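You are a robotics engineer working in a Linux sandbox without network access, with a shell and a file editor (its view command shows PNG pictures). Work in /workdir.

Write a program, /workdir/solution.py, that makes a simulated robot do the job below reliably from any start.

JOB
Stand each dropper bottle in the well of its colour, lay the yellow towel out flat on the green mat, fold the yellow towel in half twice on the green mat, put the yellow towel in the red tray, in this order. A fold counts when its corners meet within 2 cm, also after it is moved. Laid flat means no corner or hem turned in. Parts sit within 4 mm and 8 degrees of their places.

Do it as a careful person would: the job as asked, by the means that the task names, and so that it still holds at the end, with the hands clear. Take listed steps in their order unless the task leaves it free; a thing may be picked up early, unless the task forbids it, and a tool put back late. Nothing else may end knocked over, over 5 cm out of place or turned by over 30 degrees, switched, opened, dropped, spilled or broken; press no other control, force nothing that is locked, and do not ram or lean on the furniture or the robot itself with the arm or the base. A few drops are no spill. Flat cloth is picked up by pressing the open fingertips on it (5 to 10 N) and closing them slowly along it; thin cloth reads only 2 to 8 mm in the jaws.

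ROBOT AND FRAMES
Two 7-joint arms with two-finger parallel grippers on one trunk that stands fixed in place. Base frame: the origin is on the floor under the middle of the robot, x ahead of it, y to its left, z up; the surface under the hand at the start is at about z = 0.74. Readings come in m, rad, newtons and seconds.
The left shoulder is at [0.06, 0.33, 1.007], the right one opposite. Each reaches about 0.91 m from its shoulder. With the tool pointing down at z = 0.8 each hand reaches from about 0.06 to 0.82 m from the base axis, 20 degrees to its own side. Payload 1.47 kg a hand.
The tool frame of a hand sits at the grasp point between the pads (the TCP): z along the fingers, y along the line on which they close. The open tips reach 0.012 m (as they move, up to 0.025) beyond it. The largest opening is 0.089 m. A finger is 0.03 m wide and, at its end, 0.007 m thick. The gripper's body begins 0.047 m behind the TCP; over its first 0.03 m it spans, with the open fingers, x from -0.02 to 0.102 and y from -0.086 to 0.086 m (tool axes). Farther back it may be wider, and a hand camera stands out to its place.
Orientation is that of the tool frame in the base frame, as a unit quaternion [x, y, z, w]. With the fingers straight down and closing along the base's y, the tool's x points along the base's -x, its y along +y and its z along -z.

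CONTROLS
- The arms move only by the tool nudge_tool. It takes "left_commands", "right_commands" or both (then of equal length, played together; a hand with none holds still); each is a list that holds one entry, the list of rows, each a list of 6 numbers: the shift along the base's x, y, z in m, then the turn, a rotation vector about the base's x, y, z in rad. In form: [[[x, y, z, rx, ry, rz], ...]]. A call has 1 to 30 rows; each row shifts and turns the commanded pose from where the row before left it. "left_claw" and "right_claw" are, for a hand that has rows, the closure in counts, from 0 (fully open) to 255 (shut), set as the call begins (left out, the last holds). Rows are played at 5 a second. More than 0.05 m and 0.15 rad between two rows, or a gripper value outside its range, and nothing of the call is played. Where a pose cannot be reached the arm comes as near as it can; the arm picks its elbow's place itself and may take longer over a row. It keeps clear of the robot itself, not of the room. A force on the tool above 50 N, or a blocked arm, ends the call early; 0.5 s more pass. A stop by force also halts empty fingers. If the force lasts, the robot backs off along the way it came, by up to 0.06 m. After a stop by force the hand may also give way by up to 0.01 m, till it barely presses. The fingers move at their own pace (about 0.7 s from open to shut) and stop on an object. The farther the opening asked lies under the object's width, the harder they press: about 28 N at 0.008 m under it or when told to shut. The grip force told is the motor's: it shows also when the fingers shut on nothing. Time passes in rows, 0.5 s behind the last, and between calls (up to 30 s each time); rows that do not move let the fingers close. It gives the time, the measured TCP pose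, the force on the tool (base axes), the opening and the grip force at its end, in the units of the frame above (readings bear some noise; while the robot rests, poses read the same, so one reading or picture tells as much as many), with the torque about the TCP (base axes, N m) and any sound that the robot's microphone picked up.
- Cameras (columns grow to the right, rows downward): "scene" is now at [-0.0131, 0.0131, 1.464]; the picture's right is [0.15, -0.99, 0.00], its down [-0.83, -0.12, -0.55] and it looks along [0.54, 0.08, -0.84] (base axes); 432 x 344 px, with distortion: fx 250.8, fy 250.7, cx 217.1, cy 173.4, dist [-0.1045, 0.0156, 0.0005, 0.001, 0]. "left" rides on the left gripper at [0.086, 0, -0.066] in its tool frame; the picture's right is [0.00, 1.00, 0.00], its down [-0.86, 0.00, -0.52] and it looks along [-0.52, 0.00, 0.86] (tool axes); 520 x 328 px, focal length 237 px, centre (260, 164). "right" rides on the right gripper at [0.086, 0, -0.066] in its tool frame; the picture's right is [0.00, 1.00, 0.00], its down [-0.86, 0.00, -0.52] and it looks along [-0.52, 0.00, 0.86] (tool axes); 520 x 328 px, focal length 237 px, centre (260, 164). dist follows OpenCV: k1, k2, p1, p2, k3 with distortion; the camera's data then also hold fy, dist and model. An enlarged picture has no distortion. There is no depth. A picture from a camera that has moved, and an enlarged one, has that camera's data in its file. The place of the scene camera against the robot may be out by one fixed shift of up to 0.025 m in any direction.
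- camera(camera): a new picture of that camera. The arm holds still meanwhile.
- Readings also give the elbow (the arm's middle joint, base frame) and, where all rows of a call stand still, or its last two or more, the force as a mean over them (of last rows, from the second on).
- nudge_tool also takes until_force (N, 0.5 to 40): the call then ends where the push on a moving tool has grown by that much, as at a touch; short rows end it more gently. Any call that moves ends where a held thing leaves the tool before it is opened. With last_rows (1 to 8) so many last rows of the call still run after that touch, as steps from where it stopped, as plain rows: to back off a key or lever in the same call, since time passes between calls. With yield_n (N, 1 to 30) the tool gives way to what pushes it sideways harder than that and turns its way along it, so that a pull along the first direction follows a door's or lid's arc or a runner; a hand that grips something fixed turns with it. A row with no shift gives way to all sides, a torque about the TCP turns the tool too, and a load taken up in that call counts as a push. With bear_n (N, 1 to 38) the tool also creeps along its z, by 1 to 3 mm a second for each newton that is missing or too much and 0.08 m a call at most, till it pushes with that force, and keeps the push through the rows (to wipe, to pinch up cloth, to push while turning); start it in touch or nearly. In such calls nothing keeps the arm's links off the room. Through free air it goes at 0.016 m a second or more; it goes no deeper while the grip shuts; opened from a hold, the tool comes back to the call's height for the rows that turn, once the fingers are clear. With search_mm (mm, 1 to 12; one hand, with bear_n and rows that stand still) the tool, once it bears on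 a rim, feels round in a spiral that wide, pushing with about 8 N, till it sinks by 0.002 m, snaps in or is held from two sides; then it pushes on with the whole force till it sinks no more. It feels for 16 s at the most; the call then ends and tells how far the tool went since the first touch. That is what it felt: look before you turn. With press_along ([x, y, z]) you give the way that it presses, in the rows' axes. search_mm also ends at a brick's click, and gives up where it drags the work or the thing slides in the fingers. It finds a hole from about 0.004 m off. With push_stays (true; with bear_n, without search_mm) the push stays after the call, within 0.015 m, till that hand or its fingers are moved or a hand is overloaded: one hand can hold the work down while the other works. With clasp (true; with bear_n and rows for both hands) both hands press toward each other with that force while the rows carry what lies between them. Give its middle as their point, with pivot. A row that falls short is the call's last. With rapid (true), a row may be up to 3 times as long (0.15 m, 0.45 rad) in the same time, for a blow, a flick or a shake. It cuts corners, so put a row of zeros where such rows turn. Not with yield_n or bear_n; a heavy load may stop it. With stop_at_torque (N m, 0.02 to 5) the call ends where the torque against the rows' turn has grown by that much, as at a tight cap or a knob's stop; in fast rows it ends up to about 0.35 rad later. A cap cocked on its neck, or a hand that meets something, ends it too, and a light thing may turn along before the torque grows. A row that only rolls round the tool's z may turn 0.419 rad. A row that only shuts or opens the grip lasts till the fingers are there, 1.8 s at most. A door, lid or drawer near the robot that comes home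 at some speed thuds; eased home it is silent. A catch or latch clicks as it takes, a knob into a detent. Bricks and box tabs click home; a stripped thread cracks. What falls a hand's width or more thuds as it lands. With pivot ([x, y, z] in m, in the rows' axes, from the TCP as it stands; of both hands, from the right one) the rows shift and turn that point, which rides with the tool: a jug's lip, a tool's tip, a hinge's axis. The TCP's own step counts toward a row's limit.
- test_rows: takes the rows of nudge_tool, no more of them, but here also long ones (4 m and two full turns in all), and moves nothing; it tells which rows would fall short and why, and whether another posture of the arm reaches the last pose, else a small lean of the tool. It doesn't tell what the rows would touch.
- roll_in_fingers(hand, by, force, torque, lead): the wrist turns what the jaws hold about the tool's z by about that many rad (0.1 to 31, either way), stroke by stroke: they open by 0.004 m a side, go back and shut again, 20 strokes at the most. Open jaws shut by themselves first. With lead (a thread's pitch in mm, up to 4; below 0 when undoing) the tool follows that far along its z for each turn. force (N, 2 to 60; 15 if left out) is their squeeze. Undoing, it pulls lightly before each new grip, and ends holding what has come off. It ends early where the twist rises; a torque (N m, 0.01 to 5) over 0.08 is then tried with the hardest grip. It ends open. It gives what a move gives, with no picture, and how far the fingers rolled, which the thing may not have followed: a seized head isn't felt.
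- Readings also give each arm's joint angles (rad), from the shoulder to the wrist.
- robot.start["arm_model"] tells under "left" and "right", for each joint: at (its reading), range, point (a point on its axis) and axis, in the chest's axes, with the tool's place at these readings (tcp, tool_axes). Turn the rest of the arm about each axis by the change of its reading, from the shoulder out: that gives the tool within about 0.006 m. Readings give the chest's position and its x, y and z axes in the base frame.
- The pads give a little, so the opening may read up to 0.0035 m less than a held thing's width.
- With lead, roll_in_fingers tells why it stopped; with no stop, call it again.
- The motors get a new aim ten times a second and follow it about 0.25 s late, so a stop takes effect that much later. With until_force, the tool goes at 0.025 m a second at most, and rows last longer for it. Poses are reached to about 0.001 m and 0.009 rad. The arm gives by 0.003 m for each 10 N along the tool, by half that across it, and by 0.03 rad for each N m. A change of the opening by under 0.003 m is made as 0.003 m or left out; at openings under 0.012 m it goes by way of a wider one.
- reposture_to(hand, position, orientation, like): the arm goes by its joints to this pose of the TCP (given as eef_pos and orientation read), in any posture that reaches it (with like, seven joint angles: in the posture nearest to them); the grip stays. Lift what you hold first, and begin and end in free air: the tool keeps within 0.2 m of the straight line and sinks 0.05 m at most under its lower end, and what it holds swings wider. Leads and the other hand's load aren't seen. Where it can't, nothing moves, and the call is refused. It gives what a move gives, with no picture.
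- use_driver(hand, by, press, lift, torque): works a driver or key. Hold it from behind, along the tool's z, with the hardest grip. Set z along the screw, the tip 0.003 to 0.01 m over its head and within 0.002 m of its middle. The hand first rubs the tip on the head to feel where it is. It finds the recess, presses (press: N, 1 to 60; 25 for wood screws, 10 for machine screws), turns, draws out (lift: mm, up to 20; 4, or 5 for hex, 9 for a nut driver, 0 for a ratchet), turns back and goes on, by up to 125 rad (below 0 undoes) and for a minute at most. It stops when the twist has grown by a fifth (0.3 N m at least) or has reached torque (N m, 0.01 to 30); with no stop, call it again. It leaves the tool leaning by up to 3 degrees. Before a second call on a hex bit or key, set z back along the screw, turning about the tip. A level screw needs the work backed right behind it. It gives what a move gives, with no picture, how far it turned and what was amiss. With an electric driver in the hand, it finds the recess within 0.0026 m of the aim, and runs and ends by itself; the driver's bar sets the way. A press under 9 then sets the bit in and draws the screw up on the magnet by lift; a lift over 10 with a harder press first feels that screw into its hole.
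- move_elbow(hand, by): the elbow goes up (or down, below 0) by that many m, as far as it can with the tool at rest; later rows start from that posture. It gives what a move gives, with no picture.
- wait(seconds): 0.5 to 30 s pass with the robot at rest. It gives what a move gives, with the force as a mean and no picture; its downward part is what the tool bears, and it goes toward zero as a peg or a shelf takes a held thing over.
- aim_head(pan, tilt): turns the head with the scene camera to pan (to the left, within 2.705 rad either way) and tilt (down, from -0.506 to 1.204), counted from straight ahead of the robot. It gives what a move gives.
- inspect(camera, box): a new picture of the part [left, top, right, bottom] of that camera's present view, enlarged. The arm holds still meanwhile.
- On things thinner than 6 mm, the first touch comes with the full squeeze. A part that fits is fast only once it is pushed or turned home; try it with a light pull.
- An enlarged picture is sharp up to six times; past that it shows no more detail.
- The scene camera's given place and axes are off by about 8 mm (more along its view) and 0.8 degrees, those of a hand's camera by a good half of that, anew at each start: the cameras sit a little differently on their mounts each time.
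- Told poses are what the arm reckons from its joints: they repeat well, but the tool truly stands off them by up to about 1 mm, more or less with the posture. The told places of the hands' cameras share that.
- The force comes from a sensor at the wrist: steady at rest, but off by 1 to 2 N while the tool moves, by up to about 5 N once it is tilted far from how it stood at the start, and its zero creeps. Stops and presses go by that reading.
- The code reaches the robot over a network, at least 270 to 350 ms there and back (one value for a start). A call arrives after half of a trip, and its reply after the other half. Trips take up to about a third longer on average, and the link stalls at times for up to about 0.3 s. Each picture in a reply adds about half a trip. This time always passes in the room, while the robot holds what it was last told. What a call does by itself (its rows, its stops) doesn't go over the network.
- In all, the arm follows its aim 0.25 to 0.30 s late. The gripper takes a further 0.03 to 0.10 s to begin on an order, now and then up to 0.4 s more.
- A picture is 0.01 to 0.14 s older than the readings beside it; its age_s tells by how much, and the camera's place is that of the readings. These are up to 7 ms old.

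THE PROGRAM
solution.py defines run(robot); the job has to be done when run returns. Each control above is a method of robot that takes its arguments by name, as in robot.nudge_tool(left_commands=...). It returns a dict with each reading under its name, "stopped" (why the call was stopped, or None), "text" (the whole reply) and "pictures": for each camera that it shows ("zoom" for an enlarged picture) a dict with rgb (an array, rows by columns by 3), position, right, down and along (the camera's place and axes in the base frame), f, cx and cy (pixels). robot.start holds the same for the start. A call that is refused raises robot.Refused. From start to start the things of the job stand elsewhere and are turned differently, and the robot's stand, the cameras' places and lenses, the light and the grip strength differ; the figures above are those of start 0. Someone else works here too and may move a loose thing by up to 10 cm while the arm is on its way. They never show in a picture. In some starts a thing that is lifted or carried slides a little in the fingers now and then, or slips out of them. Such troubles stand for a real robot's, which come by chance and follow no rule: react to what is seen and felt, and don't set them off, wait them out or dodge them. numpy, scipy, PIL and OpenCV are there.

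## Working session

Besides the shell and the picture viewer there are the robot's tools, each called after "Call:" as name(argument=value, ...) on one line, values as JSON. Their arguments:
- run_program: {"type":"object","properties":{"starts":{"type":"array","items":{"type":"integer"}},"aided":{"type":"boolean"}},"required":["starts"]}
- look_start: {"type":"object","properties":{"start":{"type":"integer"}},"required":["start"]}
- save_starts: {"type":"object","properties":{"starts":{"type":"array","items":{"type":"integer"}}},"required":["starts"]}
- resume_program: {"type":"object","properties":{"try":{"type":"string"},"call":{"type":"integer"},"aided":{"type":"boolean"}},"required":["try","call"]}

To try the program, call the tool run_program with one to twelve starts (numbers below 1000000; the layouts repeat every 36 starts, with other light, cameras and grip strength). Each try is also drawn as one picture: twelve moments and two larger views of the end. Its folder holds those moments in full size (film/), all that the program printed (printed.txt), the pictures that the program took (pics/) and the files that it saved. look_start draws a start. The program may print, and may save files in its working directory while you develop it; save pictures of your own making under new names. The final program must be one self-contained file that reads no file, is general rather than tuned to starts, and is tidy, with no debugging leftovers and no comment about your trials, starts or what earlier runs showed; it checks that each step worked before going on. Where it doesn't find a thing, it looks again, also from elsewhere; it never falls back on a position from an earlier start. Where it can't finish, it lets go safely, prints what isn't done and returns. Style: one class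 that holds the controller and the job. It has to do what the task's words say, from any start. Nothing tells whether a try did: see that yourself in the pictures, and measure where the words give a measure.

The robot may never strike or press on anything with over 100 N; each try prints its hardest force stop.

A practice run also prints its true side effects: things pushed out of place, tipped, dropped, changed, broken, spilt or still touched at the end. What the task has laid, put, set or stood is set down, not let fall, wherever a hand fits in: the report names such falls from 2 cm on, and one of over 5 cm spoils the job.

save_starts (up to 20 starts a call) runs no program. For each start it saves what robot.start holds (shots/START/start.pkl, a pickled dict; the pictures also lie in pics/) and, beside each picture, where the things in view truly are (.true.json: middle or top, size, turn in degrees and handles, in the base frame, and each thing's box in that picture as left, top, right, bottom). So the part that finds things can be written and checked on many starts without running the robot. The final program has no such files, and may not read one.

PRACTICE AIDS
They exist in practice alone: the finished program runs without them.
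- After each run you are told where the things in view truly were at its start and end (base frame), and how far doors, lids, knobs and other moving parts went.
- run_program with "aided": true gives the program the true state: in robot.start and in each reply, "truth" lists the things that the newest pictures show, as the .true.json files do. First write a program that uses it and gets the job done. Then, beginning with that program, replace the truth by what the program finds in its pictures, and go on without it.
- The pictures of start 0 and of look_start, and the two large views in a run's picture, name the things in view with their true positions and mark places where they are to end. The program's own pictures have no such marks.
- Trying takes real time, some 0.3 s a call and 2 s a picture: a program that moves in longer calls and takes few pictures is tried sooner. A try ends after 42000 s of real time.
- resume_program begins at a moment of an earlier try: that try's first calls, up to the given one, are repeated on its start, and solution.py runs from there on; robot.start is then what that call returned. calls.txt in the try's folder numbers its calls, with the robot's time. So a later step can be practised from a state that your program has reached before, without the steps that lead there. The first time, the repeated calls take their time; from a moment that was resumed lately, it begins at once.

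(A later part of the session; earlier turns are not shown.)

```bash
cd /workdir; cat src/fold.py; cat dev/dbg.py dev/x10.py dev/build.py dev/lg.sh
```

```text
    # ---------------------------------------------------------------- folding

    def crease_ends(self, towel, first):
        """Where a line that halves two opposite sides meets the outline."""
        corners = np.roll(self.corners(towel), -first, 0)
        a, b = (corners[0] + corners[1]) / 2, (corners[2] + corners[3]) / 2
        line = a + np.linspace(-0.2, 1.2, 400)[:, None] * (b - a)
        return line[self.covers(towel, line) > 0.5][[0, -1]]

    def edge_grips(self, end, out, leans):
        """Pinch poses just inside an edge that close along it, leaning outwards, and their costs."""
        return [(self.pinch_pose(end - out * (0.016 - 0.008 * np.sign(lean)), self.heading(flip * out), -flip * lean, CREASE_PINCH),
                 0.5 * rank) for flip, (rank, lean) in product((1, -1), enumerate(leans))]

    def lay_path(self, hand, grip, crease, centre, way, low):
        """Lifts a hand's end of a crease, draws the hanging halves along way onto centre, and leaves."""
        held = grip[:2, 3] + 0.025 * grip[:2, 2]
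        across = np.array([-way[1], way[0]])
        across *= np.sign(across @ (crease[0] - crease[1]))
        turn = self.wrapped(self.heading(across) - self.heading(crease[0] - crease[1]))
        place = centre + across * ((held - crease.mean(0)) @ self.unit(crease[0] - crease[1]))
        path = [self.held_at(hand, grip, held, low + 0.142)] + [
            self.held_at(hand, grip, place + along * way, low + height, turn)
            for along, height in ((-0.2, 0.125), (-0.07, 0.088), (0.025, 0.03), (0.058, 0.0))]
        return path + [self.in_reach(hand, self.moved(path[-1], [*(along * way + SIDE[hand] * apart * across), height]))
                       for along, apart, height in ((0.035, 0, 0.03), (0.04, 0.04, 0.1))]

    def lay_fold(self, plan):
        """Runs the lay_paths that end a plan; the opened fingers stroke the crease over as they leave."""
        paths = {hand: plan[hand]['path'][-7:] for hand in HANDS}
        if not (self.move({hand: paths[hand][:2] for hand in HANDS}, speed=0.15, settle=2) and self.holds_cloth(HANDS)
                and self.move({hand: paths[hand][2:5] for hand in HANDS}, speed=0.12)):
            return False
        self.stay(HANDS, 2, opening=0.03)
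        self.leave({hand: paths[hand][5:] for hand in HANDS})
        return True

    def fold_once(self, towel):
        """Lifts the towel by the middles of its side hems and lays it down, the crease towards the robot."""
        way = -self.towards(self.mat_yaw)
        crease = self.crease_ends(towel, 0)
        centre = self.mat + way * np.clip(self.mat[0] - 0.57, -0.08, 0.05)
        choices = {}
        for hand, end in zip(HANDS, crease):
            grips, costs = zip(*self.edge_grips(end, self.unit(end - crease.mean(0)), (0, 0.2, -0.2, 0.35)))
            choices[hand] = ([[self.moved(grip, 0.08 * UP), grip, *self.lay_path(hand, grip, crease, centre, way, 0.008)]
                              for grip in grips], costs)
        plan = self.plan(choices)
        if plan and not (self.enter(plan, CREASE_PINCH) and self.pinch({hand: plan[hand]['path'][1] for hand in HANDS}, CREASE_PINCH)
                         and self.lay_fold(plan)):
            self.give_up(HANDS)
        return centre

    def is_halved(self, towel):
        """Whether the towel lies as a neat half on the mat; layers that miss each other would widen it."""
        sides, stray, _ = self.measure(towel)
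        return (np.abs(sides - [0.148, 0.297, 0.148, 0.297]).max() < 0.012 and stray < 0.011
                and self.on_mat(towel['outline'], -0.01).all())

    def take_ridge(self, path):
        """Shuts the left hand on both layers of the ridge, reaching deeper if it gets only one."""
        for depth in (0.0, 0.012):
            self.move({'left': [self.moved(path[-1], -depth * UP)]}, speed=0.12)
            self.stay(['left'], 3, opening=0)
            if self.width('left') > TWO_LAYERS:
                return self.shift(['left'], depth * UP, speed=0.05)
            self.stay(['left'], 2, opening=0.07)
        return False

    def fold_again(self, towel):
        """The right hand raises a ridge from the spine, the left takes it at the open edge, and both lay it down."""
        way = self.towards(self.mat_yaw - np.pi / 2)
        crease = self.crease_ends(towel, 1)
        out = self.unit(crease[1] - crease[0])
        draw = np.array([*(0.05 * out), 0.0])
        centre = np.clip([0.55, 0.03], self.mat - [0.085, 0.075], self.mat + [0.08, -0.02])
        choices = {}
        for hand, end, leans in zip(HANDS, crease, ((0, 0.15, -0.15), (0.45, 0.55, 0.35, 0.65))):
            grips, costs = zip(*self.edge_grips(end, -SIDE[hand] * out, leans))
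            if hand == 'right':
                shifts = [draw + 0.08 * UP, 0 * UP, 0.025 * UP + draw / 4, *[draw + 0.052 * UP] * 3]
            else:
                shifts = [*[0.1 * UP] * 4, draw + 0.1 * UP, draw + 0.033 * UP]
            paths = [[self.moved(grip, shift) for shift in shifts] for grip in grips]
            choices[hand] = ([path + self.lay_path(hand, path[-1], crease + draw[:2], centre, way, shifts[-1][2] - 0.015)
                              for path in paths], costs)
        plan = self.plan(choices)
        if plan:
            left, right = (plan[hand]['path'] for hand in HANDS)
            if not (self.enter(plan, CREASE_PINCH) and self.pinch({'right': right[1]}, CREASE_PINCH)
                    and self.move({'right': right[2:4]}, speed=0.08) and self.move({'left': left[4:5]}, speed=0.12, opening=0.07)
                    and self.take_ridge(left[:6]) and self.lay_fold(plan)):
                self.give_up(HANDS)
        self.spine = way
        return centre

    def is_quartered(self, towel):
        sides, stray, _ = self.measure(towel)
        return np.abs(sides - 0.15).max() < 0.018 and stray < 0.01

    # --------------------------------------------------------------- the tray

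    def find_tray(self):
        """Finds the red tray with the right hand's camera."""
        centres = [] if self.tray is None else [self.tray]
        for centre in centres + list(self.mat + np.array([(0.2, -0.3), (-0.05, -0.4), (0.3, -0.05)])):
            if not self.look_at('right', [*centre, self.table_z], 0.4, (0, -0.4, 0.4), (SIGHT, 0.55, 0.8, 1.0)):
                continue
            picture, points = self.shoot('right'), self.grid(centre, 0.35, 0.002, self.table_z + TRAY_HEIGHT)
            colours = self.sample(picture, points)
            red = (self.ratio(colours, RED, GREEN) > 0.27) & (np.abs(self.ratio(colours, GREEN, BLUE)) < 0.25)
            red = self.largest(ndimage.binary_opening(red, iterations=1))
            if red.any():
                middle, sides, yaw = self.rectangle(points[red])
                if np.abs(sides - TRAY_SIDE).max() < 0.035:
                    self.tray, self.tray_yaw = middle, yaw
                    self.mind_tray()
                    return True
        return False

    def mind_tray(self, margin=0.02):
        """Has plans keep so far above the tray; with no margin the fingers may reach into it."""
        if self.tray is not None:
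            self.boxes['tray'] = (self.tray, self.tray_yaw, TRAY_SIDE / 2, TRAY_HEIGHT + margin)

    def stow_plan(self, spine, out):
        """Plans to pinch the spine, one finger on the mat beyond it, and to draw the towel in over the tray's rim."""
        paths, costs = [], []
        for flip, lean, quarter, skew in product((1, -1), (0, 0.3, 0.55, 0.75), range(4), (0, 0.25, -0.25)):
            way = self.towards(self.tray_yaw + quarter * np.pi / 2 + skew)
            turn = self.wrapped(self.heading(way) - self.heading(out))
            if abs(turn) < 1.7:
                along = np.array([-out[1], out[0], 0])
                grip = self.pinch_pose(spine - 0.008 * out, self.heading(flip * along), lean * np.sign(flip * along[0]), CREASE_PINCH)
                grip = self.moved(grip, turn=0.14 * along)
                offset = Rotation.from_rotvec(turn * UP).apply(grip[:3, 3] - [*spine, 0])
                paths.append([self.moved(grip, 0.08 * UP), grip, self.moved(grip, [*(0.01 * out), 0.045])] + [
                    self.moved(grip, offset, turn * UP, to=[*(self.tray + run * way), height])
                    for run, height in ((-0.145, 0.055), (-0.045, 0.06), (0.035, 0.05), (0.067, 0.014), (0.067, 0.09))])
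                costs.append(3 * lean + 6 * abs(skew) + 0.7 * abs(turn))
        self.mind_tray(0.0)
        plan = self.plan({'right': (paths, costs)})
        self.mind_tray()
        return plan

    def stow(self, towel):
        """Takes the folded towel into the tray by its spine."""
        ends = np.r_[self.crease_ends(towel, 0), self.crease_ends(towel, 1)]
        k = np.argmax(ends @ self.spine)
        out = self.unit(ends[k] - ends[k ^ 1])
        plan = self.find_tray() and self.stow_plan(ends[k], out)
        if not plan or not self.enter(plan, CREASE_PINCH):
            return towel['middle']
        path = plan['right']['path']
        self.move({'right': [self.moved(path[1], 0.025 * UP)]}, speed=0.15)
        self.bear(plan, 12, 10)
        self.work_finger({'right': out}, (0.035, 0.027, 0.019, 0.012), 10)
        self.bear(plan, 2, 10, opening=0)
        if not (self.holds_cloth(plan) and self.move({'right': path[2:3]}, speed=0.1) and self.holds_cloth(plan)
                and self.move({'right': path[3:6]}, speed=0.12)):
            self.give_up(plan)
            return towel['middle']
        self.move({'right': path[6:7]}, speed=0.05, until_force=4)
        self.stay(plan, 3, opening=0.035)
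        self.leave({'right': [self.moved(self.pose('right'), 0.08 * UP)]})
        self.spine = self.unit((path[5] - path[3])[:2, 3])
        return self.tray

    def is_stowed(self, towel):
        return (self.is_quartered(towel) and self.tray is not None
                and (self.beyond(towel['outline'], *self.boxes['tray'][:3]) < 0.004).all())
import time, pickle, traceback
def which(robot): return min(STARTS,key=lambda k:np.abs(np.array(STARTS[k])-robot.start['left_eef_pos'][:2]).sum())
NAMES='white black brown pink purple blue teal green yellow orange red'.split()
class Halt(BaseException): pass
def r3(x): return np.round(x,3).tolist()
def mm(x): return np.round(np.multiply(x,1000),1).tolist()
class Dbg(Job):
    LIMIT=9000
    def __init__(s, robot):
        s.T={}; s.n=0; s.t0=time.time(); s.npic=0
        for k,v in MODEL.items(): robot.start.setdefault(k,v)
        s.note(robot.start); s.k=which(robot)
        Job.__init__(s,robot)
    def note(s,o):
        for t in o.get('truth',[]) or []: s.T.setdefault(t['name'],{}).update(t)
    def log(s,m):
        with open('log.txt','a') as f: f.write(str(m)+'\n')
    def late(s):
        if time.time()-s.t0>s.LIMIT: raise Halt
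    def call(s,control,**kw):
        s.n+=1
        try: o=Job.call(s,control,**kw)
        except s.robot.Refused as e: s.log(f'   ({s.n} {control}) REFUSED {str(e)[:200]}'); raise
        s.note(o)
        if control in ('nudge_tool','reposture_to','move_elbow'):
            with open('joints.txt','a') as f: f.write(repr((s.n,control,{k:v for k,v in o.items() if k.startswith(('left_','right_','time'))},{k:(v if 'commands' not in k else (len(v[0]),r3(np.sum(v[0],0)))) for k,v in kw.items()}))+'\n')
        extra=[l[:130] for l in o['text'].split('\n') if not l.startswith(('time:','left_','right_','chest','head pan','left joints','right joints','taken','hardest press','stops so far')) and 'as much as was asked' not in l]
        if extra and control!='inspect': s.log(f"   ({s.n} {control}) "+' / '.join(extra))
        return o
    def say(s,msg,hands=()):
        out=f"[{s.n} t={s.state['time']:.0f} r={time.time()-s.t0:.0f}] {msg}"
        for k in hands: out+=f" | {k[0]} {r3(s.state[k+'_eef_pos'])} F{s.state[k+'_ft_force']} w{s.state[k+'_width']}"
        s.log(out)
    def truth(s):
        t=s.T.get('yellow towel')
        if not t: return ''
        C=np.array(t['own_corners']); D=np.linalg.norm(C[:,None]-C,axis=2)
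        return f"open {t['lies_open']} top {t['top_z']} gaps {np.round(np.sort(D[np.triu_indices(4,1)])*1000).astype(int).tolist()}"
    def keep(s,name,**data):
        s.npic+=1
        for k,v in data.items():
            if isinstance(v,dict) and 'tones' in v: data[k]={a:b for a,b in v.items() if a!='tones' and isinstance(a,str)}
            if isinstance(v,dict) and 'picture' in v: data[k]=dict(v,picture={a:b for a,b in v['picture'].items() if a!='tones'})
        pickle.dump(dict(data,truth={k:dict(v) for k,v in s.T.items()},mount=s.mount,mat=s.mat,n=s.n,state={k:v for k,v in s.state.items() if k not in ('pictures','truth')}),open(f'd{s.npic:03d}_{name}.pkl','wb'))
    def plan(s,choices):
        t=time.process_time(); p=Job.plan(s,choices)
        if p is None: s.log(f'   plan FAILED {[(h,len(c[0])) for h,c in choices.items()]}')
        elif max(o['cost'] for o in p.values())>3: s.log('   plan '+str({h:(int(o['index']),round(float(o['cost']),2),bool(o['by_joints'])) for h,o in p.items()})+f' cpu {time.process_time()-t:.1f}')
        return p
    def adopt(s,geo,mount):
        s.mat,s.mat_size,s.mat_yaw,s.mat_z,s.wall_y=[np.array(g) if isinstance(g,list) else g for g in geo]; s.mount={h:np.array(m) for h,m in mount.items()}; m=s.mat; s.table_z=s.mat_z-0.002
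        s.front_x=m[0]-0.228; s.stand=np.array([*(m+[.12,.275]),.74]); s.stand_yaw=0.; s.clutter=0.03
        s.boxes={'stand':(s.stand,0.,STAND_HALF,STAND_HEIGHT)}
    def survey(s):
        r=Job.survey(s); s.say(f'survey {r} {r3(s.mat)} {s.wall_y-s.mat[1]:.3f} {s.front_x-s.mat[0]:.3f}'); return r
    # bottles
    def enlarge(s,hand,points):
        p=Job.enlarge(s,hand,points)
        if hand=='left': s.keep('zoom',pic=p,stand=s.stand)
        return p
    def tb(s,w): t=s.T.get(NAMES[w]+' dropper bottle',dict(centre=[0,0,0],tilt=-1)); return np.array(t['centre']),t['tilt']
    def aim_at_bottle(s,w):
        f=Job.aim_at_bottle(s,w); s.say(f"aim {NAMES[w]} "+('NONE' if f is None else f"err {mm((f-s.tb(w)[0])[:2])} moved {mm((f-s.feet[w])[:2])}")+f" tilt {np.arccos(-s.pose('left')[2,2]):.2f}"); return f
    def aim_at_well(s,w,reach):
        old=s.stand; f=Job.aim_at_well(s,w,reach)
        if f is None or reach<0.005: s.say(f"  well shift {mm((s.stand-old)[:2])} "+('NONE' if f is None else '')+f" foot-true {mm(s.held_foot()+0.0385*UP-s.tb(w)[0])} tilt {s.tb(w)[1]} w {s.width('left')}")
        return f
    def sink(s,d,v):
        z=s.pose('left')[2,3]; r=Job.sink(s,d,v)
        if r: s.say(f"  touch after {(z-s.pose('left')[2,3])*1000:.1f}/{d*1000:.0f}")
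        return r
    def rack_bottle(s,w,plan):
        r=Job.rack_bottle(s,w,plan)
        if not r: s.say(f'FAILED {NAMES[w]} {s.tb(w)}',['left'])
        s.late(); return r
    def survey_stand(s):
        s.late(); r=Job.survey_stand(s); s.say(f'stand {r} {None if s.stand is None else (r3(s.stand[:2]-s.mat),round(s.stand_yaw,3))}'); return r
    def survey_bottles(s,wells,f):
        Job.survey_bottles(s,wells,f); s.say(f'found {len(s.feet)}+{len(s.fallen)}/{len(wells)} '+str({NAMES[w]:round(1000*float(np.linalg.norm((f-s.tb(w)[0])[:2]))) for w,f in s.feet.items()})+str({NAMES[w]:(r3(f+0.0385*a),s.tb(w)) for w,(f,a) in s.fallen.items()}))
    def aim_at_fallen(s,w):
        r=Job.aim_at_fallen(s,w); s.say(f"aim fallen {NAMES[w]} "+('NONE' if r is None else f"err {mm(r[0]+0.0385*r[1]-s.tb(w)[0])} axis {np.degrees(s.heading(r[1])):.0f}")+f" {s.T.get(NAMES[w]+' dropper bottle')}"); return r
    def right_bottle(s,w):
        r=Job.right_bottle(s,w); s.say(f"righted {NAMES[w]} {r} standing {w in s.feet}"); return r
    def filled_wells(s):
        r=Job.filled_wells(s); s.say(f'filled {sorted(r)} racked {sorted(s.racked)}'); return r
    def rack_bottles(s):
        r=Job.rack_bottles(s); s.say(f'BOTTLES {r} bias {mm(s.bias)}'); return r
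    # towel
    def see_towel(s,c):
        t=Job.see_towel(s,c)
        if t:
            sd,st,bl=s.measure(t); s.say(f"seen area {t['area']:.4f} at {r3(t['middle']-s.mat)} {np.round(sd*1000).astype(int).tolist()} stray {st*1000:.1f} blunt {bl:.2f} "+''.join(n for n,f in (('OPEN ',s.is_open),('FLAT ',s.lies_flat),('HALF ',s.is_halved),('QUART ',s.is_quartered),('STOWED ',s.is_stowed)) if f(t))+'| '+s.truth())
            s.keep('towel',towel=t,geo=(s.mat,s.mat_size,s.mat_yaw,s.mat_z,s.wall_y),tray=(s.tray,s.tray_yaw))
        else: s.say('seen NONE '+s.truth())
        s.late(); return t
    def find_tray(s):
        r=Job.find_tray(s); s.say(f"tray {r} {None if s.tray is None else r3(s.tray)} {s.T.get('red tray',{}).get('top')}"); return r
    def pinch(s,grips,width=PINCH):
        n=s.n; r=Job.pinch(s,grips,width); s.say(f"  pinch {r} calls {s.n-n} "+str({h[0]:s.width(h) for h in grips})); return r
    def spread_plan(s,towel,pair):
        p,w=Job.spread_plan(s,towel,pair)
        if p: p['left']['pair']=pair
        return p,w
    def spread(s,plan,way):
        a,b=plan['left']['pair']; C=np.array(s.T['yellow towel']['own_corners'])[:,:2] if 'yellow towel' in s.T else np.zeros((4,2)); nm=lambda t:'abcd'[np.linalg.norm(C-t['place'],axis=1).argmin()]+str(round(1000*float(np.linalg.norm(C-t['place'],axis=1).min())))
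        s.say(f"SPREAD {nm(a)} {nm(b)} apart {np.linalg.norm(a['place']-b['place']):.3f} way {way}"); s.keep('marks',marks=[a['place'],b['place']])
        r=Job.spread(s,plan,way)
        if not r: s.say('  spread FAILED',HANDS)
        return r
    def trail(s,g,i):
        r=Job.trail(s,g,i); s.say(f'TRAIL {r}'); return r
    def fetch(s,t): s.say('FETCH'); return Job.fetch(s,t)
    def slide(s,c,sh):
        r=Job.slide(s,c,sh); s.say(f'SLIDE {r} {r3(sh.mean(0))}'); return r
    def give_up(s,hands): s.say('  give up',hands); Job.give_up(s,hands)
    def fold_once(s,t): s.say('FOLD1'); return Job.fold_once(s,t)
    def fold_again(s,t): s.say('FOLD2'); return Job.fold_again(s,t)
    def take_ridge(s,path):
        n=s.n; r=Job.take_ridge(s,path); s.say(f'  ridge {r} calls {s.n-n}',HANDS); return r
    def stow(s,t):
        s.say('STOW'); return Job.stow(s,t)
    def stow_plan(s,a,b):
        p=Job.stow_plan(s,a,b)
        if p: q=p['right']['path']; s.say(f"  lean {np.arcsin(abs(q[1][2,0])):.2f} way {np.degrees(s.heading((q[5]-q[3])[:2,3])):.0f}")
        return p
    def go(s): s.work()
def run(robot):
    b=X(robot)
    try: b.go()
    except Halt: b.say('HALT')
    except Exception: b.log(traceback.format_exc()); print(traceback.format_exc()[-600:])
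BOTTLES={21:(2,6,9),5:(1,5),13:(3,8),30:(0,4,7)}
class X(Dbg):
    LIMIT=6300
    drop=None
    def rack_bottle(s,w,plan):
        s.drop=w if w in s.drops else None
        return Dbg.rack_bottle(s,w,plan)
    def move(s,paths,*a,**k):
        if s.drop is not None and s.holds_bottle():
            s.drops.remove(s.drop); ang=2.1*s.drop; s.drop=None; p=s.pose('left')
            Job.move(s,{'left':[s.moved(p,0.04*UP),s.moved(p,0.04*UP,0.5*p[:3,1]*(1 if np.sin(ang)>0 else -1))]}); s.stay(['left'],opening=0.032); s.stay(['left'],opening=0.01); s.say('DROPPED'); return False
        return Job.move(s,paths,*a,**k)
    def stow(s,t):
        c=s.corners(t)[1]
        for yaws,tilts in (((2.2,2.6,1.8,3.0),(-0.85,-0.6)),((-0.8,-0.4,-1.2),(1.1,0.9))):
            if s.look_at('left',[*(c-[0.03,0]),s.mat_z],0.24,yaws,tilts): s.keep('side',pic=Job.enlarge(s,'left',np.array([[*(c+d),s.mat_z] for d in ([.04,.03],[-.1,.03],[.04,-.06],[-.1,-.06])])))
        s.park('left')
        return Dbg.stow(s,t)
    def lay_fold(s,plan):
        for h in HANDS: s.keep('grip',pic=s.shoot(h))
        r=Job.lay_fold(s,plan); s.say(f'  laid {r}'); return r
    def go(s):
        s.drops=list(BOTTLES.get(s.k,()))
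        s.survey()
        if s.k in BOTTLES:
            if not s.rack_bottles(): return
        else:
            s.stand=np.array([*(s.mat+[.12,.275]),.74]); s.stand_yaw=0.
            s.boxes['zone']=(s.mat+[-0.015,0.335],0.,np.array([0.205,0.14]),0.09)
        while True:
            s.treat_towel(); s.say(f'DONE {s.done}')
            if s.done<5 or time.time()-s.t0>s.LIMIT-1200: return
import sys,pickle,os
parts=[p for p in ('head','core','vision','survey','bottles','towel','fold','tail') if os.path.exists(f'/workdir/src/{p}.py')]
s=''.join(open(f'/workdir/src/{p}.py').read() for p in parts)
if len(sys.argv)>1:
    tab={k:pickle.load(open(f'/workdir/shots/{k}/start.pkl','rb'))['left_eef_pos'][:2] for k in range(36)}
    d=pickle.load(open('/workdir/shots/3/start.pkl','rb'))
    s+=f"\n\nSTARTS={tab}\nMODEL={ {k:d[k] for k in ('arm_model','chest position')} }\n"
    s+=open('/workdir/dev/dbg.py').read()
    for f in sys.argv[1:]: s+=open(f).read()
open('/workdir/solution.py','w').write(s)
compile(s,'solution.py','exec')
#!/bin/bash
# compact log: lg.sh RUN k...
r=$1; shift
for k in "$@"; do echo "== $k"; grep -v '^   (\|^   plan' /workdir/runs/${r}_start$k/log.txt | awk '/DONE/{print;exit}{print}' | sed -E 's/^\[([0-9]+) t=[0-9]+ r=[0-9]+\]/\1/; s/seen area/see/; s/ F\[[^]]*\]//g; s/, /,/g; s/pinch True calls [0-9]+/p/; s/ top [0-9.]+//; s/stray /s/; s/blunt /b/' | sed -E "s/np.float64//g; s/array//g; s/\{.name.*//" | cut -c1-${W:-150}; done
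```

```bash
cd /workdir; cat src/bottles.py
```

```text
    # ------------------------------------------- seeing the stand and bottles

    def wells(self, stand=None, yaw=None):
        """The middles of the rings round the wells."""
        stand, yaw = (self.stand, self.stand_yaw) if stand is None else (stand, yaw)
        return Rotation.from_rotvec(yaw * UP).apply(WELLS) + stand

    def ring_map(self, picture, points):
        """How well a plain ring is centred on each point of a level raster of 1 mm, and its colour."""
        tones = self.sample(picture, points, 'tones')
        radii = np.hypot(*np.mgrid[-22:23, -22:23])

        def mean(image, inner, outer):
            band = np.float32((radii >= inner) & (radii <= outer))
            return cv2.filter2D(np.nan_to_num(image), -1, band / band.sum())

        ring = mean(tones, 14.5, 18)
        blotchy = np.sqrt(np.maximum((mean(tones ** 2, 14.5, 18) - ring ** 2).sum(-1), 0))
        contrast = np.minimum(*(np.linalg.norm(ring - mean(tones, *band), axis=-1) for band in ((9, 12), (20, 22))))
        return np.maximum(contrast - blotchy, 0) / (contrast + 0.05), ring

    def spot_stand(self, pictures, least):
        """Finds the stand roughly by its pattern of rings, of which so many must show at least."""
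        centre, maps = self.mat + [0.1, 0.25], np.zeros((len(WELLS), 300, 300), np.float32)
        for picture, height in product(pictures, set(WELLS[:, 2])):
            rings, tones = self.ring_map(picture, self.grid(centre, 0.2995, 0.001, self.table_z + height))
            for well in np.flatnonzero(WELLS[:, 2] == height):
                unlike = 0 if self.well_colours is None else np.linalg.norm(tones - self.tones(self.well_colours[well]), axis=-1)
                maps[well] += cv2.dilate(rings / (1 + (unlike / 0.3) ** 4), np.ones((3, 3)))[::2, ::2]
        best, found = least * len(pictures), None
        for yaw in np.radians(np.arange(-180, 180, 2)):
            shifts = np.round(self.wells(np.zeros(3), yaw)[:, :2] / 0.002).astype(int)
            total = sum(np.roll(rings, -shift, (0, 1)) for rings, shift in zip(maps, shifts))
            if total.max() > best:
                best, cell = total.max(), np.array(np.unravel_index(total.argmax(), total.shape))
                found = np.array([*(centre - 0.2995 + 0.002 * cell), self.table_z]), yaw
        if found:
            self.stand, self.stand_yaw = found
        return bool(found)

    def ring_fit(self, picture, centres, gap):
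        """For sets of ring middles, the contrast across the rings' outer edges."""
        radial = np.c_[self.towards(np.arange(32) * np.pi / 16).T, np.zeros(32)]
        inner, outer = (self.sample(picture, centres[..., None, :] + (RING_RADIUS + by) * radial, 'tones')
                        for by in (-gap, gap))
        return np.nan_to_num(np.sqrt(np.linalg.norm(inner - outer, axis=-1))).mean((-1, -2))

    def fit_stand(self, pictures):
        """Makes the stand's rough place exact."""
        def misfit(values, gap):
            centres = self.wells([*values[:2], self.table_z], 10 * values[2])
            return -sum(self.ring_fit(picture, centres, gap) for picture in pictures)

        values = np.r_[self.stand[:2], self.stand_yaw / 10]
        for gap in (0.003, 0.0015, 0.0007):
            simplex = values + np.r_[np.zeros((1, 3)), gap * np.eye(3)]
            values = minimize(misfit, values, (gap,), 'Nelder-Mead', options=dict(initial_simplex=simplex, xatol=2e-5)).x
        self.stand, self.stand_yaw = np.array([*values[:2], self.table_z]), 10 * values[2]

    def ring_colours(self, pictures):
        """The colours that the pictures show on the rings; NaN where they show none."""
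        bands = self.wells()[:, None] + 0.0163 * np.c_[self.towards(np.arange(32) * np.pi / 16).T, np.zeros(32)]
        colours = np.hstack([self.sample(picture, bands) for picture in pictures])
        return np.ma.median(np.ma.masked_invalid(colours), 1).filled(np.nan)

    def at_stand(self, points, margin):
        return (self.beyond(points, self.stand, self.stand_yaw, STAND_HALF) < margin).all(-1)

    def on_bottles(self, picture, feet, axes, spots, out=0.0):
        """Spots (height, radius, angle) on bottles with these feet and axes, moved outwards by out."""
        axes = np.broadcast_to(axes, feet.shape)[:, None]
        sight = self.eye(picture)[:3, 3] - feet[:, None]
        front = self.unit(sight - (sight * axes).sum(-1, keepdims=True) * axes)
        heights, radii, angles = np.reshape(spots, (-1, 3)).T[..., None]
        radial = np.cos(angles) * front + np.sin(angles) * np.cross(axes, front)
        return feet[:, None] + (heights - 0.7 * out * (heights == 0)) * axes + (radii + out) * radial

    def bottle_fit(self, picture, feet, axes=UP):
        """How well a shape of one colour stands out at each of the feet, and its colour."""
        core = [(0.04, 0.0125, 0), (0.047, 0.012, 0), (0.057, 0.0086, 0)]
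        colours = np.median(self.sample(picture, self.on_bottles(picture, feet, axes, core), 'tones'), 1)
        within, without = (
            np.linalg.norm(self.sample(picture, self.on_bottles(picture, feet, axes, BOTTLE_OUTLINE, out), 'tones')
                           - colours[:, None], axis=-1) for out in (-0.0045, 0.003))
        parts = np.nan_to_num((without - within) / (without + within + 0.15)).reshape(len(feet), 4, -1).mean(2)
        return (parts.mean(1) + parts.min(1)) / 2, colours

    def edge_fit(self, picture, feet, axes, spots, gap=0.0005):
        """The contrast across the outline of a bottle at each of the feet."""
        inner, outer = (self.sample(picture, self.on_bottles(picture, feet, axes, spots, out), 'tones')
                        for out in (-gap, gap))
        return np.nan_to_num(np.sqrt(np.linalg.norm(inner - outer, axis=-1))).mean(1)

    def mismatch(self, colour):
        """How unlike a bottle's colour is to that of each well; its flanks get other light than a ring."""
        gains = np.linspace(0.65, 1.25, 13)[:, None]
        tones = self.tones(gains[..., None] * [1, 0.97, 0.88] * (self.well_colours - 11))
        return (np.linalg.norm(tones - colour, axis=-1) + 0.2 * np.abs(gains - 0.9)).min(0)

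    def ground(self, places):
        return np.where(self.on_mat(places), self.mat_z, self.table_z)

    def bottles_at(self, places, axis):
        """The feet of bottles that stand (axis up) or lie with their middles over places."""
        feet = places - BOTTLE_HEIGHT / 2 * axis
        feet[..., 2] = self.ground(places) + BOTTLE_RADIUS * (1 - axis[2])
        return feet

    def level_axes(self, angles):
        return np.c_[self.towards(np.asarray(angles)).T, np.zeros(len(angles))]

    def spot_bottles(self, pictures, lying):
        """Foot, axis, fit and colour of whatever looks like a bottle in the two clearest views."""
        axes = self.level_axes(np.arange(24) * np.pi / 12) if lying else [UP]
        places = self.grid(self.mat + [0.05, 0.17], [0.33, 0.3], 0.004 if lying else 0.003, self.table_z)
        for picture in pictures:
            if ('fits', lying) not in picture:
                fits = [self.bottle_fit(picture, self.bottles_at(rows, axis), axis)[0]
                        for axis in axes for rows in np.array_split(places.reshape(-1, 3), 12)]
                picture['fits', lying] = ndimage.maximum_filter(np.concatenate(fits).reshape(-1, *places.shape[:2]), (1, 2, 2))
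        fits = np.sort([picture['fits', lying] for picture in pictures], 0)[-2:].sum(0)
        fits[:, self.at_stand(places, 0.008) | (places[..., 1] > self.wall_y - 0.015) | (places[..., 0] < self.front_x + 0.008)] = 0
        for place, as_lying in self.refuted:
            fits[:, np.linalg.norm((places - place)[..., :2], axis=-1) < 0.012 * (as_lying == lying)] = 0
        found = []
        while len(found) < 22 and fits.max() > 0.3:
            index, *cell = np.unravel_index(fits.argmax(), fits.shape)
            place, axis = places[tuple(cell)], axes[index]
            fits[:, np.linalg.norm(places - place, axis=-1) < 0.023] = 0
            feet = self.bottles_at(self.grid(place, 0.004, 0.001, 0).reshape(-1, 3), axis)
            fit, colours = map(np.array, zip(*(self.bottle_fit(picture, feet, axis) for picture in pictures)))
            best = np.sort(fit, 0)[-2:].sum(0).argmax()
            clearest = np.argsort(-fit[:, best])[:2]
            found.append((feet[best], axis, fit[clearest, best].mean(), np.nan_to_num(colours[clearest, best]).mean(0)))
        return found

    def match_bottles(self, found, wells):
        """Notes for each of the wells where its bottle stands or lies; True if all are found beyond doubt."""
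        costs = np.reshape([self.mismatch(colour)[wells] - fit for *_, fit, colour in found], (-1, len(wells)))
        pairs = linear_sum_assignment(np.minimum(costs, 0.0))
        matched = {wells[k]: found[i] for i, k in zip(*pairs) if costs[i, k] < 0.0}
        self.feet = {well: foot for well, (foot, axis, *_) in matched.items() if axis[2]}
        self.fallen = {well: (foot, axis) for well, (foot, axis, *_) in matched.items() if not axis[2]}
        return (costs[pairs] < -0.13).sum() == len(wells)

    def unlike_rings(self, pictures):
        """For each ring, how far its colour in the pictures is from that of its well."""
        return np.linalg.norm(self.tones(self.ring_colours(pictures)) - self.tones(self.well_colours), axis=1)

    def check_stand(self):
        """Looks closely at the stand, and reads its wells' colours the first time; False if it is not there."""
        pictures = []
        for yaws, tilts in (((0, 0.4), (SIGHT, 0.55, 0.8)), ((1.0, 0.6, 1.4), (0.7, 0.9, 0.5))):
            if self.look_at('left', self.stand + 0.04 * UP, 0.25, yaws, tilts):
                pictures.append(self.enlarge('left', self.stand + 1.6 * (self.wells() - self.stand)))
        if not pictures or (self.well_colours is None and not self.spot_stand(pictures, 4.5)):
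            return False
        self.fit_stand(pictures)
        if self.well_colours is None:
            self.well_colours = self.ring_colours(pictures)
        return np.median(self.unlike_rings(pictures)) < 0.25

    def survey_stand(self):
        """Finds the stand, also where it has been moved."""
        if self.stand is not None and self.check_stand():
            return True
        return any(self.look_at('left', [*(self.mat + offset), self.table_z], 0.34, (0, 0.4), (SIGHT, 0.55, 0.8))
                   and self.spot_stand([self.shoot('left')], 1.5) and self.check_stand()
                   for offset in ((0.1, 0.25), (-0.1, 0.25), (0.25, 0.15), (0.0, 0.0)))

    def survey_bottles(self, wells, fallen_too):
        """Looks for the bottles of these wells, from more and more places while some are missing."""
        side, near, over = ((1.4, 1.1, 0.8), (0.8, 0.6, 1.0)), ((0.3, 0.0, 0.7), (0.8, 0.6, 1.0)), ((0, 0.4), (-0.1, 0.1, SIGHT))
        views = [((-0.06, 0.3), 0.36, side), ((-0.08, 0.28), 0.33, near), ((0.08, 0.37), 0.3, near),
                 ((-0.14, 0.3), 0.3, over), ((0.06, 0.38), 0.32, side), ((-0.18, 0.3), 0.3, side),
                 ((0.0, 0.05), 0.36, near), ((0.0, 0.05), 0.36, side), ((0.25, 0.25), 0.34, near), ((0.22, 0.3), 0.34, side)]
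        pictures, self.feet, self.fallen = [], {}, {}
        for offset, distance, aims in views:
            if self.look_at('left', [*(self.mat + offset), self.table_z + 0.03], distance, *aims):
                pictures.append(self.shoot('left'))
                if len(pictures) > 2:
                    found = self.spot_bottles(pictures, False) + (self.spot_bottles(pictures, True) if fallen_too else [])
                    if self.match_bottles(found, wells):
                        return

    # ---------------------------------------------------- handling the bottles

    def seats(self):
        return self.wells() - WELL_DEPTH * UP

    def cap_pose(self, foot, yaw, tilt, above=0.0):
        """The tool pose that holds the cap of a bottle standing at foot, or so far above it."""
        pose = self.frame(foot + (CAP_FOOT + above) * UP, yaw, tilt)
        return self.moved(pose, -self.tip_reach(0.017) * pose[:3, 2])

    def finger_room(self, pose, well):
        """How far the open fingers stay from the stand and from all bottles but that of a well."""
        spots = [(x, side * (CAP_OPENING / 2 + thick), z) for side in (-1, 1) for x in (-0.015, 0, 0.015)
                 for thick, z in ((0, 0.025), (0.007, 0.025), (0.014, 0.013), (0.014, 0.0), (0.018, -0.02))]
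        points = np.array(spots) @ pose[:3, :3].T + pose[:3, 3]
        others = [foot for k, foot in self.feet.items() if k != well] + [self.seats()[k] for k in self.racked]
        room = 0.05
        for offsets in (points - foot for foot in others):
            radii = np.interp(offsets[:, 2], [0.046, 0.052, 0.064, 0.067, 0.079, 0.09], [0.0125, 0.009, 0.009, 0.004, 0.003, -0.05])
            room = min(room, (np.linalg.norm(offsets[:, :2], axis=1) - radii).min())
        over = points[self.at_stand(points, 0.003)]
        for point in over:
            nearest = self.wells()[np.linalg.norm(self.wells()[:, :2] - point[:2], axis=1).argmin()]
            room = min(room, point[2] - nearest[2])
        return room

    def headroom(self, well):
        """The height over the table that clears all bottles up to the row of a well."""
        return self.seats()[self.racked + [well], 2].max() - self.table_z + BOTTLE_HEIGHT + 0.015

    def bottle_plan(self, well):
        """Plans to lift a bottle by its cap and to lower it into its well."""
        foot, seat, height = self.feet[well], self.seats()[well], self.headroom(well)

        def easiest(place, tilt, yaws, count):
            costs = [self.squeeze(self.finger_room(self.cap_pose(place, yaw, tilt), well), 0.0015, 0.005)
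                     + 0.15 * abs(yaw) for yaw in yaws]
            return sorted(zip(costs, yaws))[:count]

        for tilts, spacing, count in (((0.0, 0.25, 0.5), 30, 7), ((-0.45, -0.2, 0.12, 0.38, 0.6), 20, 18)):
            paths, costs = [], []
            for tilt in tilts:
                for (pick_cost, pick), (drop_cost, drop) in product(
                        easiest(foot, tilt, np.radians(np.arange(-180, 180, spacing)), count),
                        easiest(seat, tilt, np.radians([0, 40, -40, 80, -80]), count // 3)):
                    paths.append([self.cap_pose(foot, pick, tilt, height - 0.04), self.cap_pose(foot, pick, tilt),
                                  self.cap_pose(foot, pick, tilt, height),
                                  self.cap_pose(seat, drop, tilt, height - seat[2] + self.table_z),
                                  self.cap_pose(seat, drop, tilt)])
                    costs.append(pick_cost + drop_cost + 1.5 * abs(tilt))
            plan = self.plan({'left': (paths, costs)})
            if plan:
                return plan
        return None

    def is_bottle(self, well, fit, colour):
        """Whether a shape is good enough for a bottle, and its colour that of this well rather than another's."""
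        unlike = self.mismatch(colour)
        return fit > 0.15 and unlike[well] < min(0.42, np.delete(unlike, self.racked).min(initial=1) + 0.1)

    def aim_at_bottle(self, well):
        """The exact foot of a bottle below the hand; None if it is no longer there."""
        foot = self.feet[well]
        picture = self.enlarge('left', foot + np.array(list(product((-0.036, 0.036), (-0.036, 0.036), (0, 0.08)))))
        feet = self.bottles_at(self.grid(foot, 0.018, 0.001, 0).reshape(-1, 3), UP)
        fit, colours = self.bottle_fit(picture, feet)
        if not self.is_bottle(well, fit.max(), colours[fit.argmax()]):
            return None
        spots = np.r_[BOTTLE_TOP, BOTTLE_FLANKS]
        foot = feet[np.argmax(fit + 2 * self.edge_fit(picture, feet, UP, spots, 0.001))]
        feet = self.grid(foot, 0.002, 0.0001, foot[2]).reshape(-1, 3)
        return feet[self.edge_fit(picture, feet, UP, spots, 0.0004).argmax()]

    def holds_bottle(self):
        return self.width('left') > 0.012 and self.held is not None and self.state['left_grip_force'] > 5

    def held_foot(self):
        return self.pose('left')[:3, :3] @ self.held + self.pose('left')[:3, 3]

    def aim_at_well(self, well, reach):
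        """Corrects the stand's place from a picture of a well, and gives the picture; None if the stand has moved."""
        ring = self.wells()[well]
        picture = self.enlarge('left', np.array(list(product((-0.05, 0.05), (-0.05, 0.05), (0,)))) + [[ring], [self.held_foot()]])
        shifts = self.grid([0, 0], reach, reach / 20, 0).reshape(-1, 1, 3)
        near = np.linalg.norm(self.wells() - ring, axis=1) < 0.06
        fit = self.ring_fit(picture, self.wells()[near] + shifts, reach / 8) + self.ring_fit(picture, ring + shifts, reach / 8)
        shift, unlike = shifts[fit.argmax(), 0], np.sort(self.unlike_rings([picture])[near])[0]
        if fit.max() < 1.4 * np.median(fit) or np.linalg.norm(shift) > 0.003 or not unlike < 0.45:
            return None
        self.stand = self.stand + shift
        return picture

    def sink(self, depth, speed):
        """Lowers the left hand gently; True if what it holds touches on the way."""
        self.shift(['left'], -depth * UP, speed=speed, until_force=3)
        return bool(self.state['stopped'])

    def insert(self, well):
        """Lowers the held bottle to the floor of its well, feeling round for it if it meets the rim."""
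        self.shift(['left'], self.wells()[well] + 0.008 * UP - self.held_foot(), speed=0.15, settle=1)
        picture = self.aim_at_well(well, 0.004)
        if picture is None:
            return False
        across = self.pose('left')[:3, 1]
        ahead, offsets = np.cross(across, UP), np.linspace(-0.0025, 0.0025, 26)
        self.held[1] += offsets[self.edge_fit(picture, self.held_foot() + offsets[:, None] * across, UP, BOTTLE_FLANKS).argmax()]
        ring = self.wells()[well]
        for probe in PROBES:
            x, y = self.bias + probe
            over = self.moved(self.pose('left'), ring + x * ahead + y * across - self.held_foot())
            self.move({'left': [self.moved(over, 0.008 * UP)]}, speed=0.05)
            if not self.sink(0.014, 0.012) and not self.sink(WELL_DEPTH - 0.009, 0.025):
                self.sink(0.012, 0.008)
            if not self.holds_bottle():
                return False
            if self.held_foot()[2] < ring[2] - 0.5 * WELL_DEPTH:
                self.bias = np.clip(self.bias + 0.6 * probe, -0.002, 0.002)
                return True
            self.shift(['left'], (ring[2] + 0.008 - self.held_foot()[2]) * UP, speed=0.05)
        return False

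    def release_bottle(self, well):
        """Opens the fingers and lifts them clear of all bottles."""
        self.stay(['left'], opening=min(self.width('left') + 0.015, JAW_SPAN))
        self.held = None
        rise = max(self.table_z + self.headroom(well) + 0.039 - self.pose('left')[2, 3], 0.03)
        self.leave({'left': [self.moved(self.pose('left'), rise * UP)]})

    def free_spots(self):
        """Places on the mat where a bottle can be set down."""
        others = [*self.feet.values(), *(foot + 0.04 * axis for foot, axis in self.fallen.values())]
        spots = [np.array([*(self.mat + [x, y]), self.mat_z]) for y in (0.06, -0.02) for x in (-0.09, 0.0, 0.09)]
        return [spot for spot in spots if all(np.linalg.norm(other - spot) > 0.08 for other in others)] or spots

    def set_bottle_down(self, well):
        """Stands the held bottle on a free spot of the mat, to take it anew."""
        self.shift(['left'], (self.table_z + self.headroom(well) - self.held_foot()[2]) * UP, speed=0.1)
        pose, foot = self.pose('left'), self.held_foot()
        for spot in sorted(self.free_spots(), key=lambda spot: abs(spot[0] - 0.55)):
            path = [self.moved(pose, spot - foot + height * UP) for height in (foot[2] - spot[2], 0.015)]
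            if self.follow('left', self.joints('left')[None], np.array([[pose, *path]]))[1][0] < 0.002:
                self.move({'left': path}, speed=0.15)
                break
        self.sink(self.held_foot()[2] - self.table_z + 0.01, 0.012)
        self.release_bottle(well)

    def rack_bottle(self, well, plan):
        """Takes a bottle to its well; False if that fails on the way."""
        if not self.enter(plan, CAP_OPENING):
            return False
        path, foot = plan['left']['path'], self.aim_at_bottle(well)
        if foot is not None:
            grip, lifted = (self.moved(pose, foot - self.feet[well]) for pose in path[1:3])
            if self.move({'left': [self.moved(grip, 0.03 * UP), grip]}, speed=0.1, settle=1):
                self.stay(['left'], opening=0.01)
                self.held = (foot - self.pose('left')[:3, 3]) @ self.pose('left')[:3, :3] * [1, 0, 1]
        if not self.holds_bottle():
            self.refuted.append((self.feet[well], False))
            return False
        del self.feet[well]
        if (self.move({'left': [lifted, path[3]]}, speed=0.2, settle=1) and self.holds_bottle()
                and self.aim_at_well(well, 0.006) and self.insert(well)):
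            self.racked.append(well)
            self.release_bottle(well)
            return True
        if self.holds_bottle():
            self.set_bottle_down(well)
        return False

    def aim_at_fallen(self, well):
        """The exact foot and axis of a lying bottle, seen from above; None if it is not there."""
        foot, axis = self.fallen[well]
        middle = foot + BOTTLE_HEIGHT / 2 * axis
        if not self.look_at('left', middle, 0.26, (0, 0.6, 1.2), (SIGHT, 0.55, 0.1, 0.8)):
            return None
        picture = self.enlarge('left', middle + np.array(list(product((-0.065, 0.065), (-0.065, 0.065), (0,)))))
        for reach, turns in ((0.02, np.arange(48) * np.pi / 24), (0.004, np.linspace(-0.12, 0.12, 13))):
            places = self.grid(middle, reach, reach / 10, 0).reshape(-1, 3)
            fits = []
            for turned in self.level_axes(self.heading(axis) + turns):
                feet = self.bottles_at(places, turned)
                fit, colours = self.bottle_fit(picture, feet, turned)
                score = fit + self.edge_fit(picture, feet, turned, BOTTLE_PROFILE, reach / 20 + 0.0005)
                k = score.argmax()
                fits.append((score[k], fit[k], colours[k], places[k], feet[k], turned))
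            _, fit, colour, middle, foot, axis = max(fits, key=lambda entry: entry[0])
        return (foot, axis) if self.is_bottle(well, fit, colour) else None

    def side_grip(self, foot, axis, turn, tilt):
        """The pose and opening for a lying bottle, taken by its flanks or (turned across) by its ends."""
        by_ends = abs(np.sin(turn)) > 0.5
        along, width, opening = (BOTTLE_HEIGHT / 2, BOTTLE_HEIGHT, JAW_SPAN) if by_ends else (0.026, 2 * BOTTLE_RADIUS, 0.042)
        tips = self.frame(foot + along * axis + (0.002 + 0.015 * abs(np.sin(tilt)) - BOTTLE_RADIUS) * UP,
                          self.heading(-axis) + turn, tilt)
        rim = np.array(list(product((-0.015, 0.015), (-opening / 2 - 0.007, opening / 2 + 0.007), (0,), (1,)))) @ tips.T
        return None if self.at_stand(rim, -0.001).any() else self.moved(tips, -self.tip_reach(width) * tips[:3, 2]), opening

    def fallen_plan(self, foot, axis):
        """Plans to stand a lying bottle on the mat, or else to lay it there for a better grip."""
        slanted = [(0.0, 0.9), (np.pi, -0.6)]
        by_flanks, by_ends = (list(product((turn, turn + np.pi), (0, 0.25, -0.25, 0.5, -0.5))) for turn in (0, np.pi / 2))
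        for grips in (slanted, by_flanks, by_ends):
            options, costs, upright = [], [], grips is slanted
            yaws = np.radians(np.arange(-180, 180, 45) if upright else (180, 135, -135))
            for (turn, tilt), spot, yaw in product(grips, self.free_spots()[:3], yaws):
                grip, opening = self.side_grip(foot, axis, turn, tilt)
                if grip is not None:
                    swing = (Rotation.from_rotvec((yaw - self.heading(axis)) * UP)
                             * Rotation.from_rotvec(upright * np.pi / 2 * np.cross(axis, UP)))
                    new_axis = UP if upright else self.level_axes([yaw])[0]
                    rest = self.bottles_at(spot, new_axis)
                    down = self.moved(grip, turn=swing.as_rotvec(), to=rest + swing.apply(grip[:3, 3] - foot))
                    options.append(([self.moved(grip, 0.13 * UP), grip, self.moved(grip, 0.14 * UP),
                                     self.moved(down, 0.14 * UP), down], opening, rest, new_axis))
                    costs.append(abs(tilt) + 0.3 * np.cos(yaw) + 3 * abs(spot[0] - 0.55))
            plan = options and self.plan({'left': ([option[0] for option in options], costs)})
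            if plan:
                return plan, *options[plan['left']['index']]
        return None

    def right_bottle(self, well):
        """Takes a fallen bottle to the mat; False if that fails."""
        found, (foot, axis) = self.aim_at_fallen(well), self.fallen.pop(well)
        self.boxes['stand'] = (self.stand, self.stand_yaw, STAND_HALF, STAND_HEIGHT)
        planned = found and self.fallen_plan(*found)
        del self.boxes['stand']
        if not planned:
            self.refuted.append((foot + BOTTLE_HEIGHT / 2 * axis, True))
            return False
        plan, path, opening, rest, axis = planned
        if not (self.enter(plan, opening) and self.move({'left': [self.moved(path[1], 0.035 * UP)]}, speed=0.1)):
            return False
        self.sink(0.035, 0.02)
        self.stay(['left'], opening=opening - 0.025)
        self.held = (found[0] - path[1][:3, 3]) @ path[1][:3, :3]
        arrived = self.holds_bottle() and self.move({'left': [*path[2:4], self.moved(path[4], 0.012 * UP)]}, speed=0.15, settle=1)
        if self.holds_bottle():
            self.sink(self.pose('left')[2, 3] - path[4][2, 3] + 0.008, 0.012)
        self.release_bottle(well)
        if arrived and axis[2]:
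            self.feet[well] = rest
        elif arrived:
            self.fallen[well] = rest, axis
        return arrived

    def next_bottle(self):
        """Racks a standing bottle or else takes up a fallen one; False if none is left or it fails."""
        for well in sorted(self.feet):
            plan = self.bottle_plan(well)
            if plan:
                return self.rack_bottle(well, plan)
        return bool(self.fallen) and self.right_bottle(min(self.fallen))

    def filled_wells(self):
        """The wells in which a bottle of their colour is seen to stand."""
        pictures = []
        for yaws in ((0.0, 0.3), (1.0, 0.7, 1.3)):
            if self.look_at('left', self.stand + 0.08 * UP, 0.26, yaws, (0.45, SIGHT, 0.6, 0.8)):
                pictures.append(self.enlarge('left', self.stand + 1.7 * (self.wells() - self.stand) + [[0 * UP], [0.06 * UP]]))
        filled = set()
        for well, seat in enumerate(self.seats()):
            feet = self.grid(seat, 0.004, 0.0005, seat[2]).reshape(-1, 3)
            for picture in pictures:
                fit = self.edge_fit(picture, feet, UP, BOTTLE_TOP)
                colour = self.bottle_fit(picture, feet[[fit.argmax()]])[1][0]
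                if fit.max() > 1.3 * np.median(fit) and self.mismatch(colour)[well] < 0.45:
                    filled.add(well)
                    break
        return filled

    def rack_bottles(self):
        """Stands all bottles in their wells, looking anew whenever something fails."""
        wells = set(range(len(WELLS)))
        for attempt in range(14):
            if not self.survey_stand():
                return False
            wanted = sorted(wells - set(self.racked) or wells - self.filled_wells())
            if not wanted:
                return True
            self.survey_bottles(wanted, attempt > 0)
            if not self.feet and not self.fallen:
                if wells == self.filled_wells() | set(self.racked):
                    return True
                self.refuted = []
            for _ in range(3 * len(wanted)):
                if not self.next_bottle():
                    break
            self.held = None
            self.rise(['left'])
        return False
```

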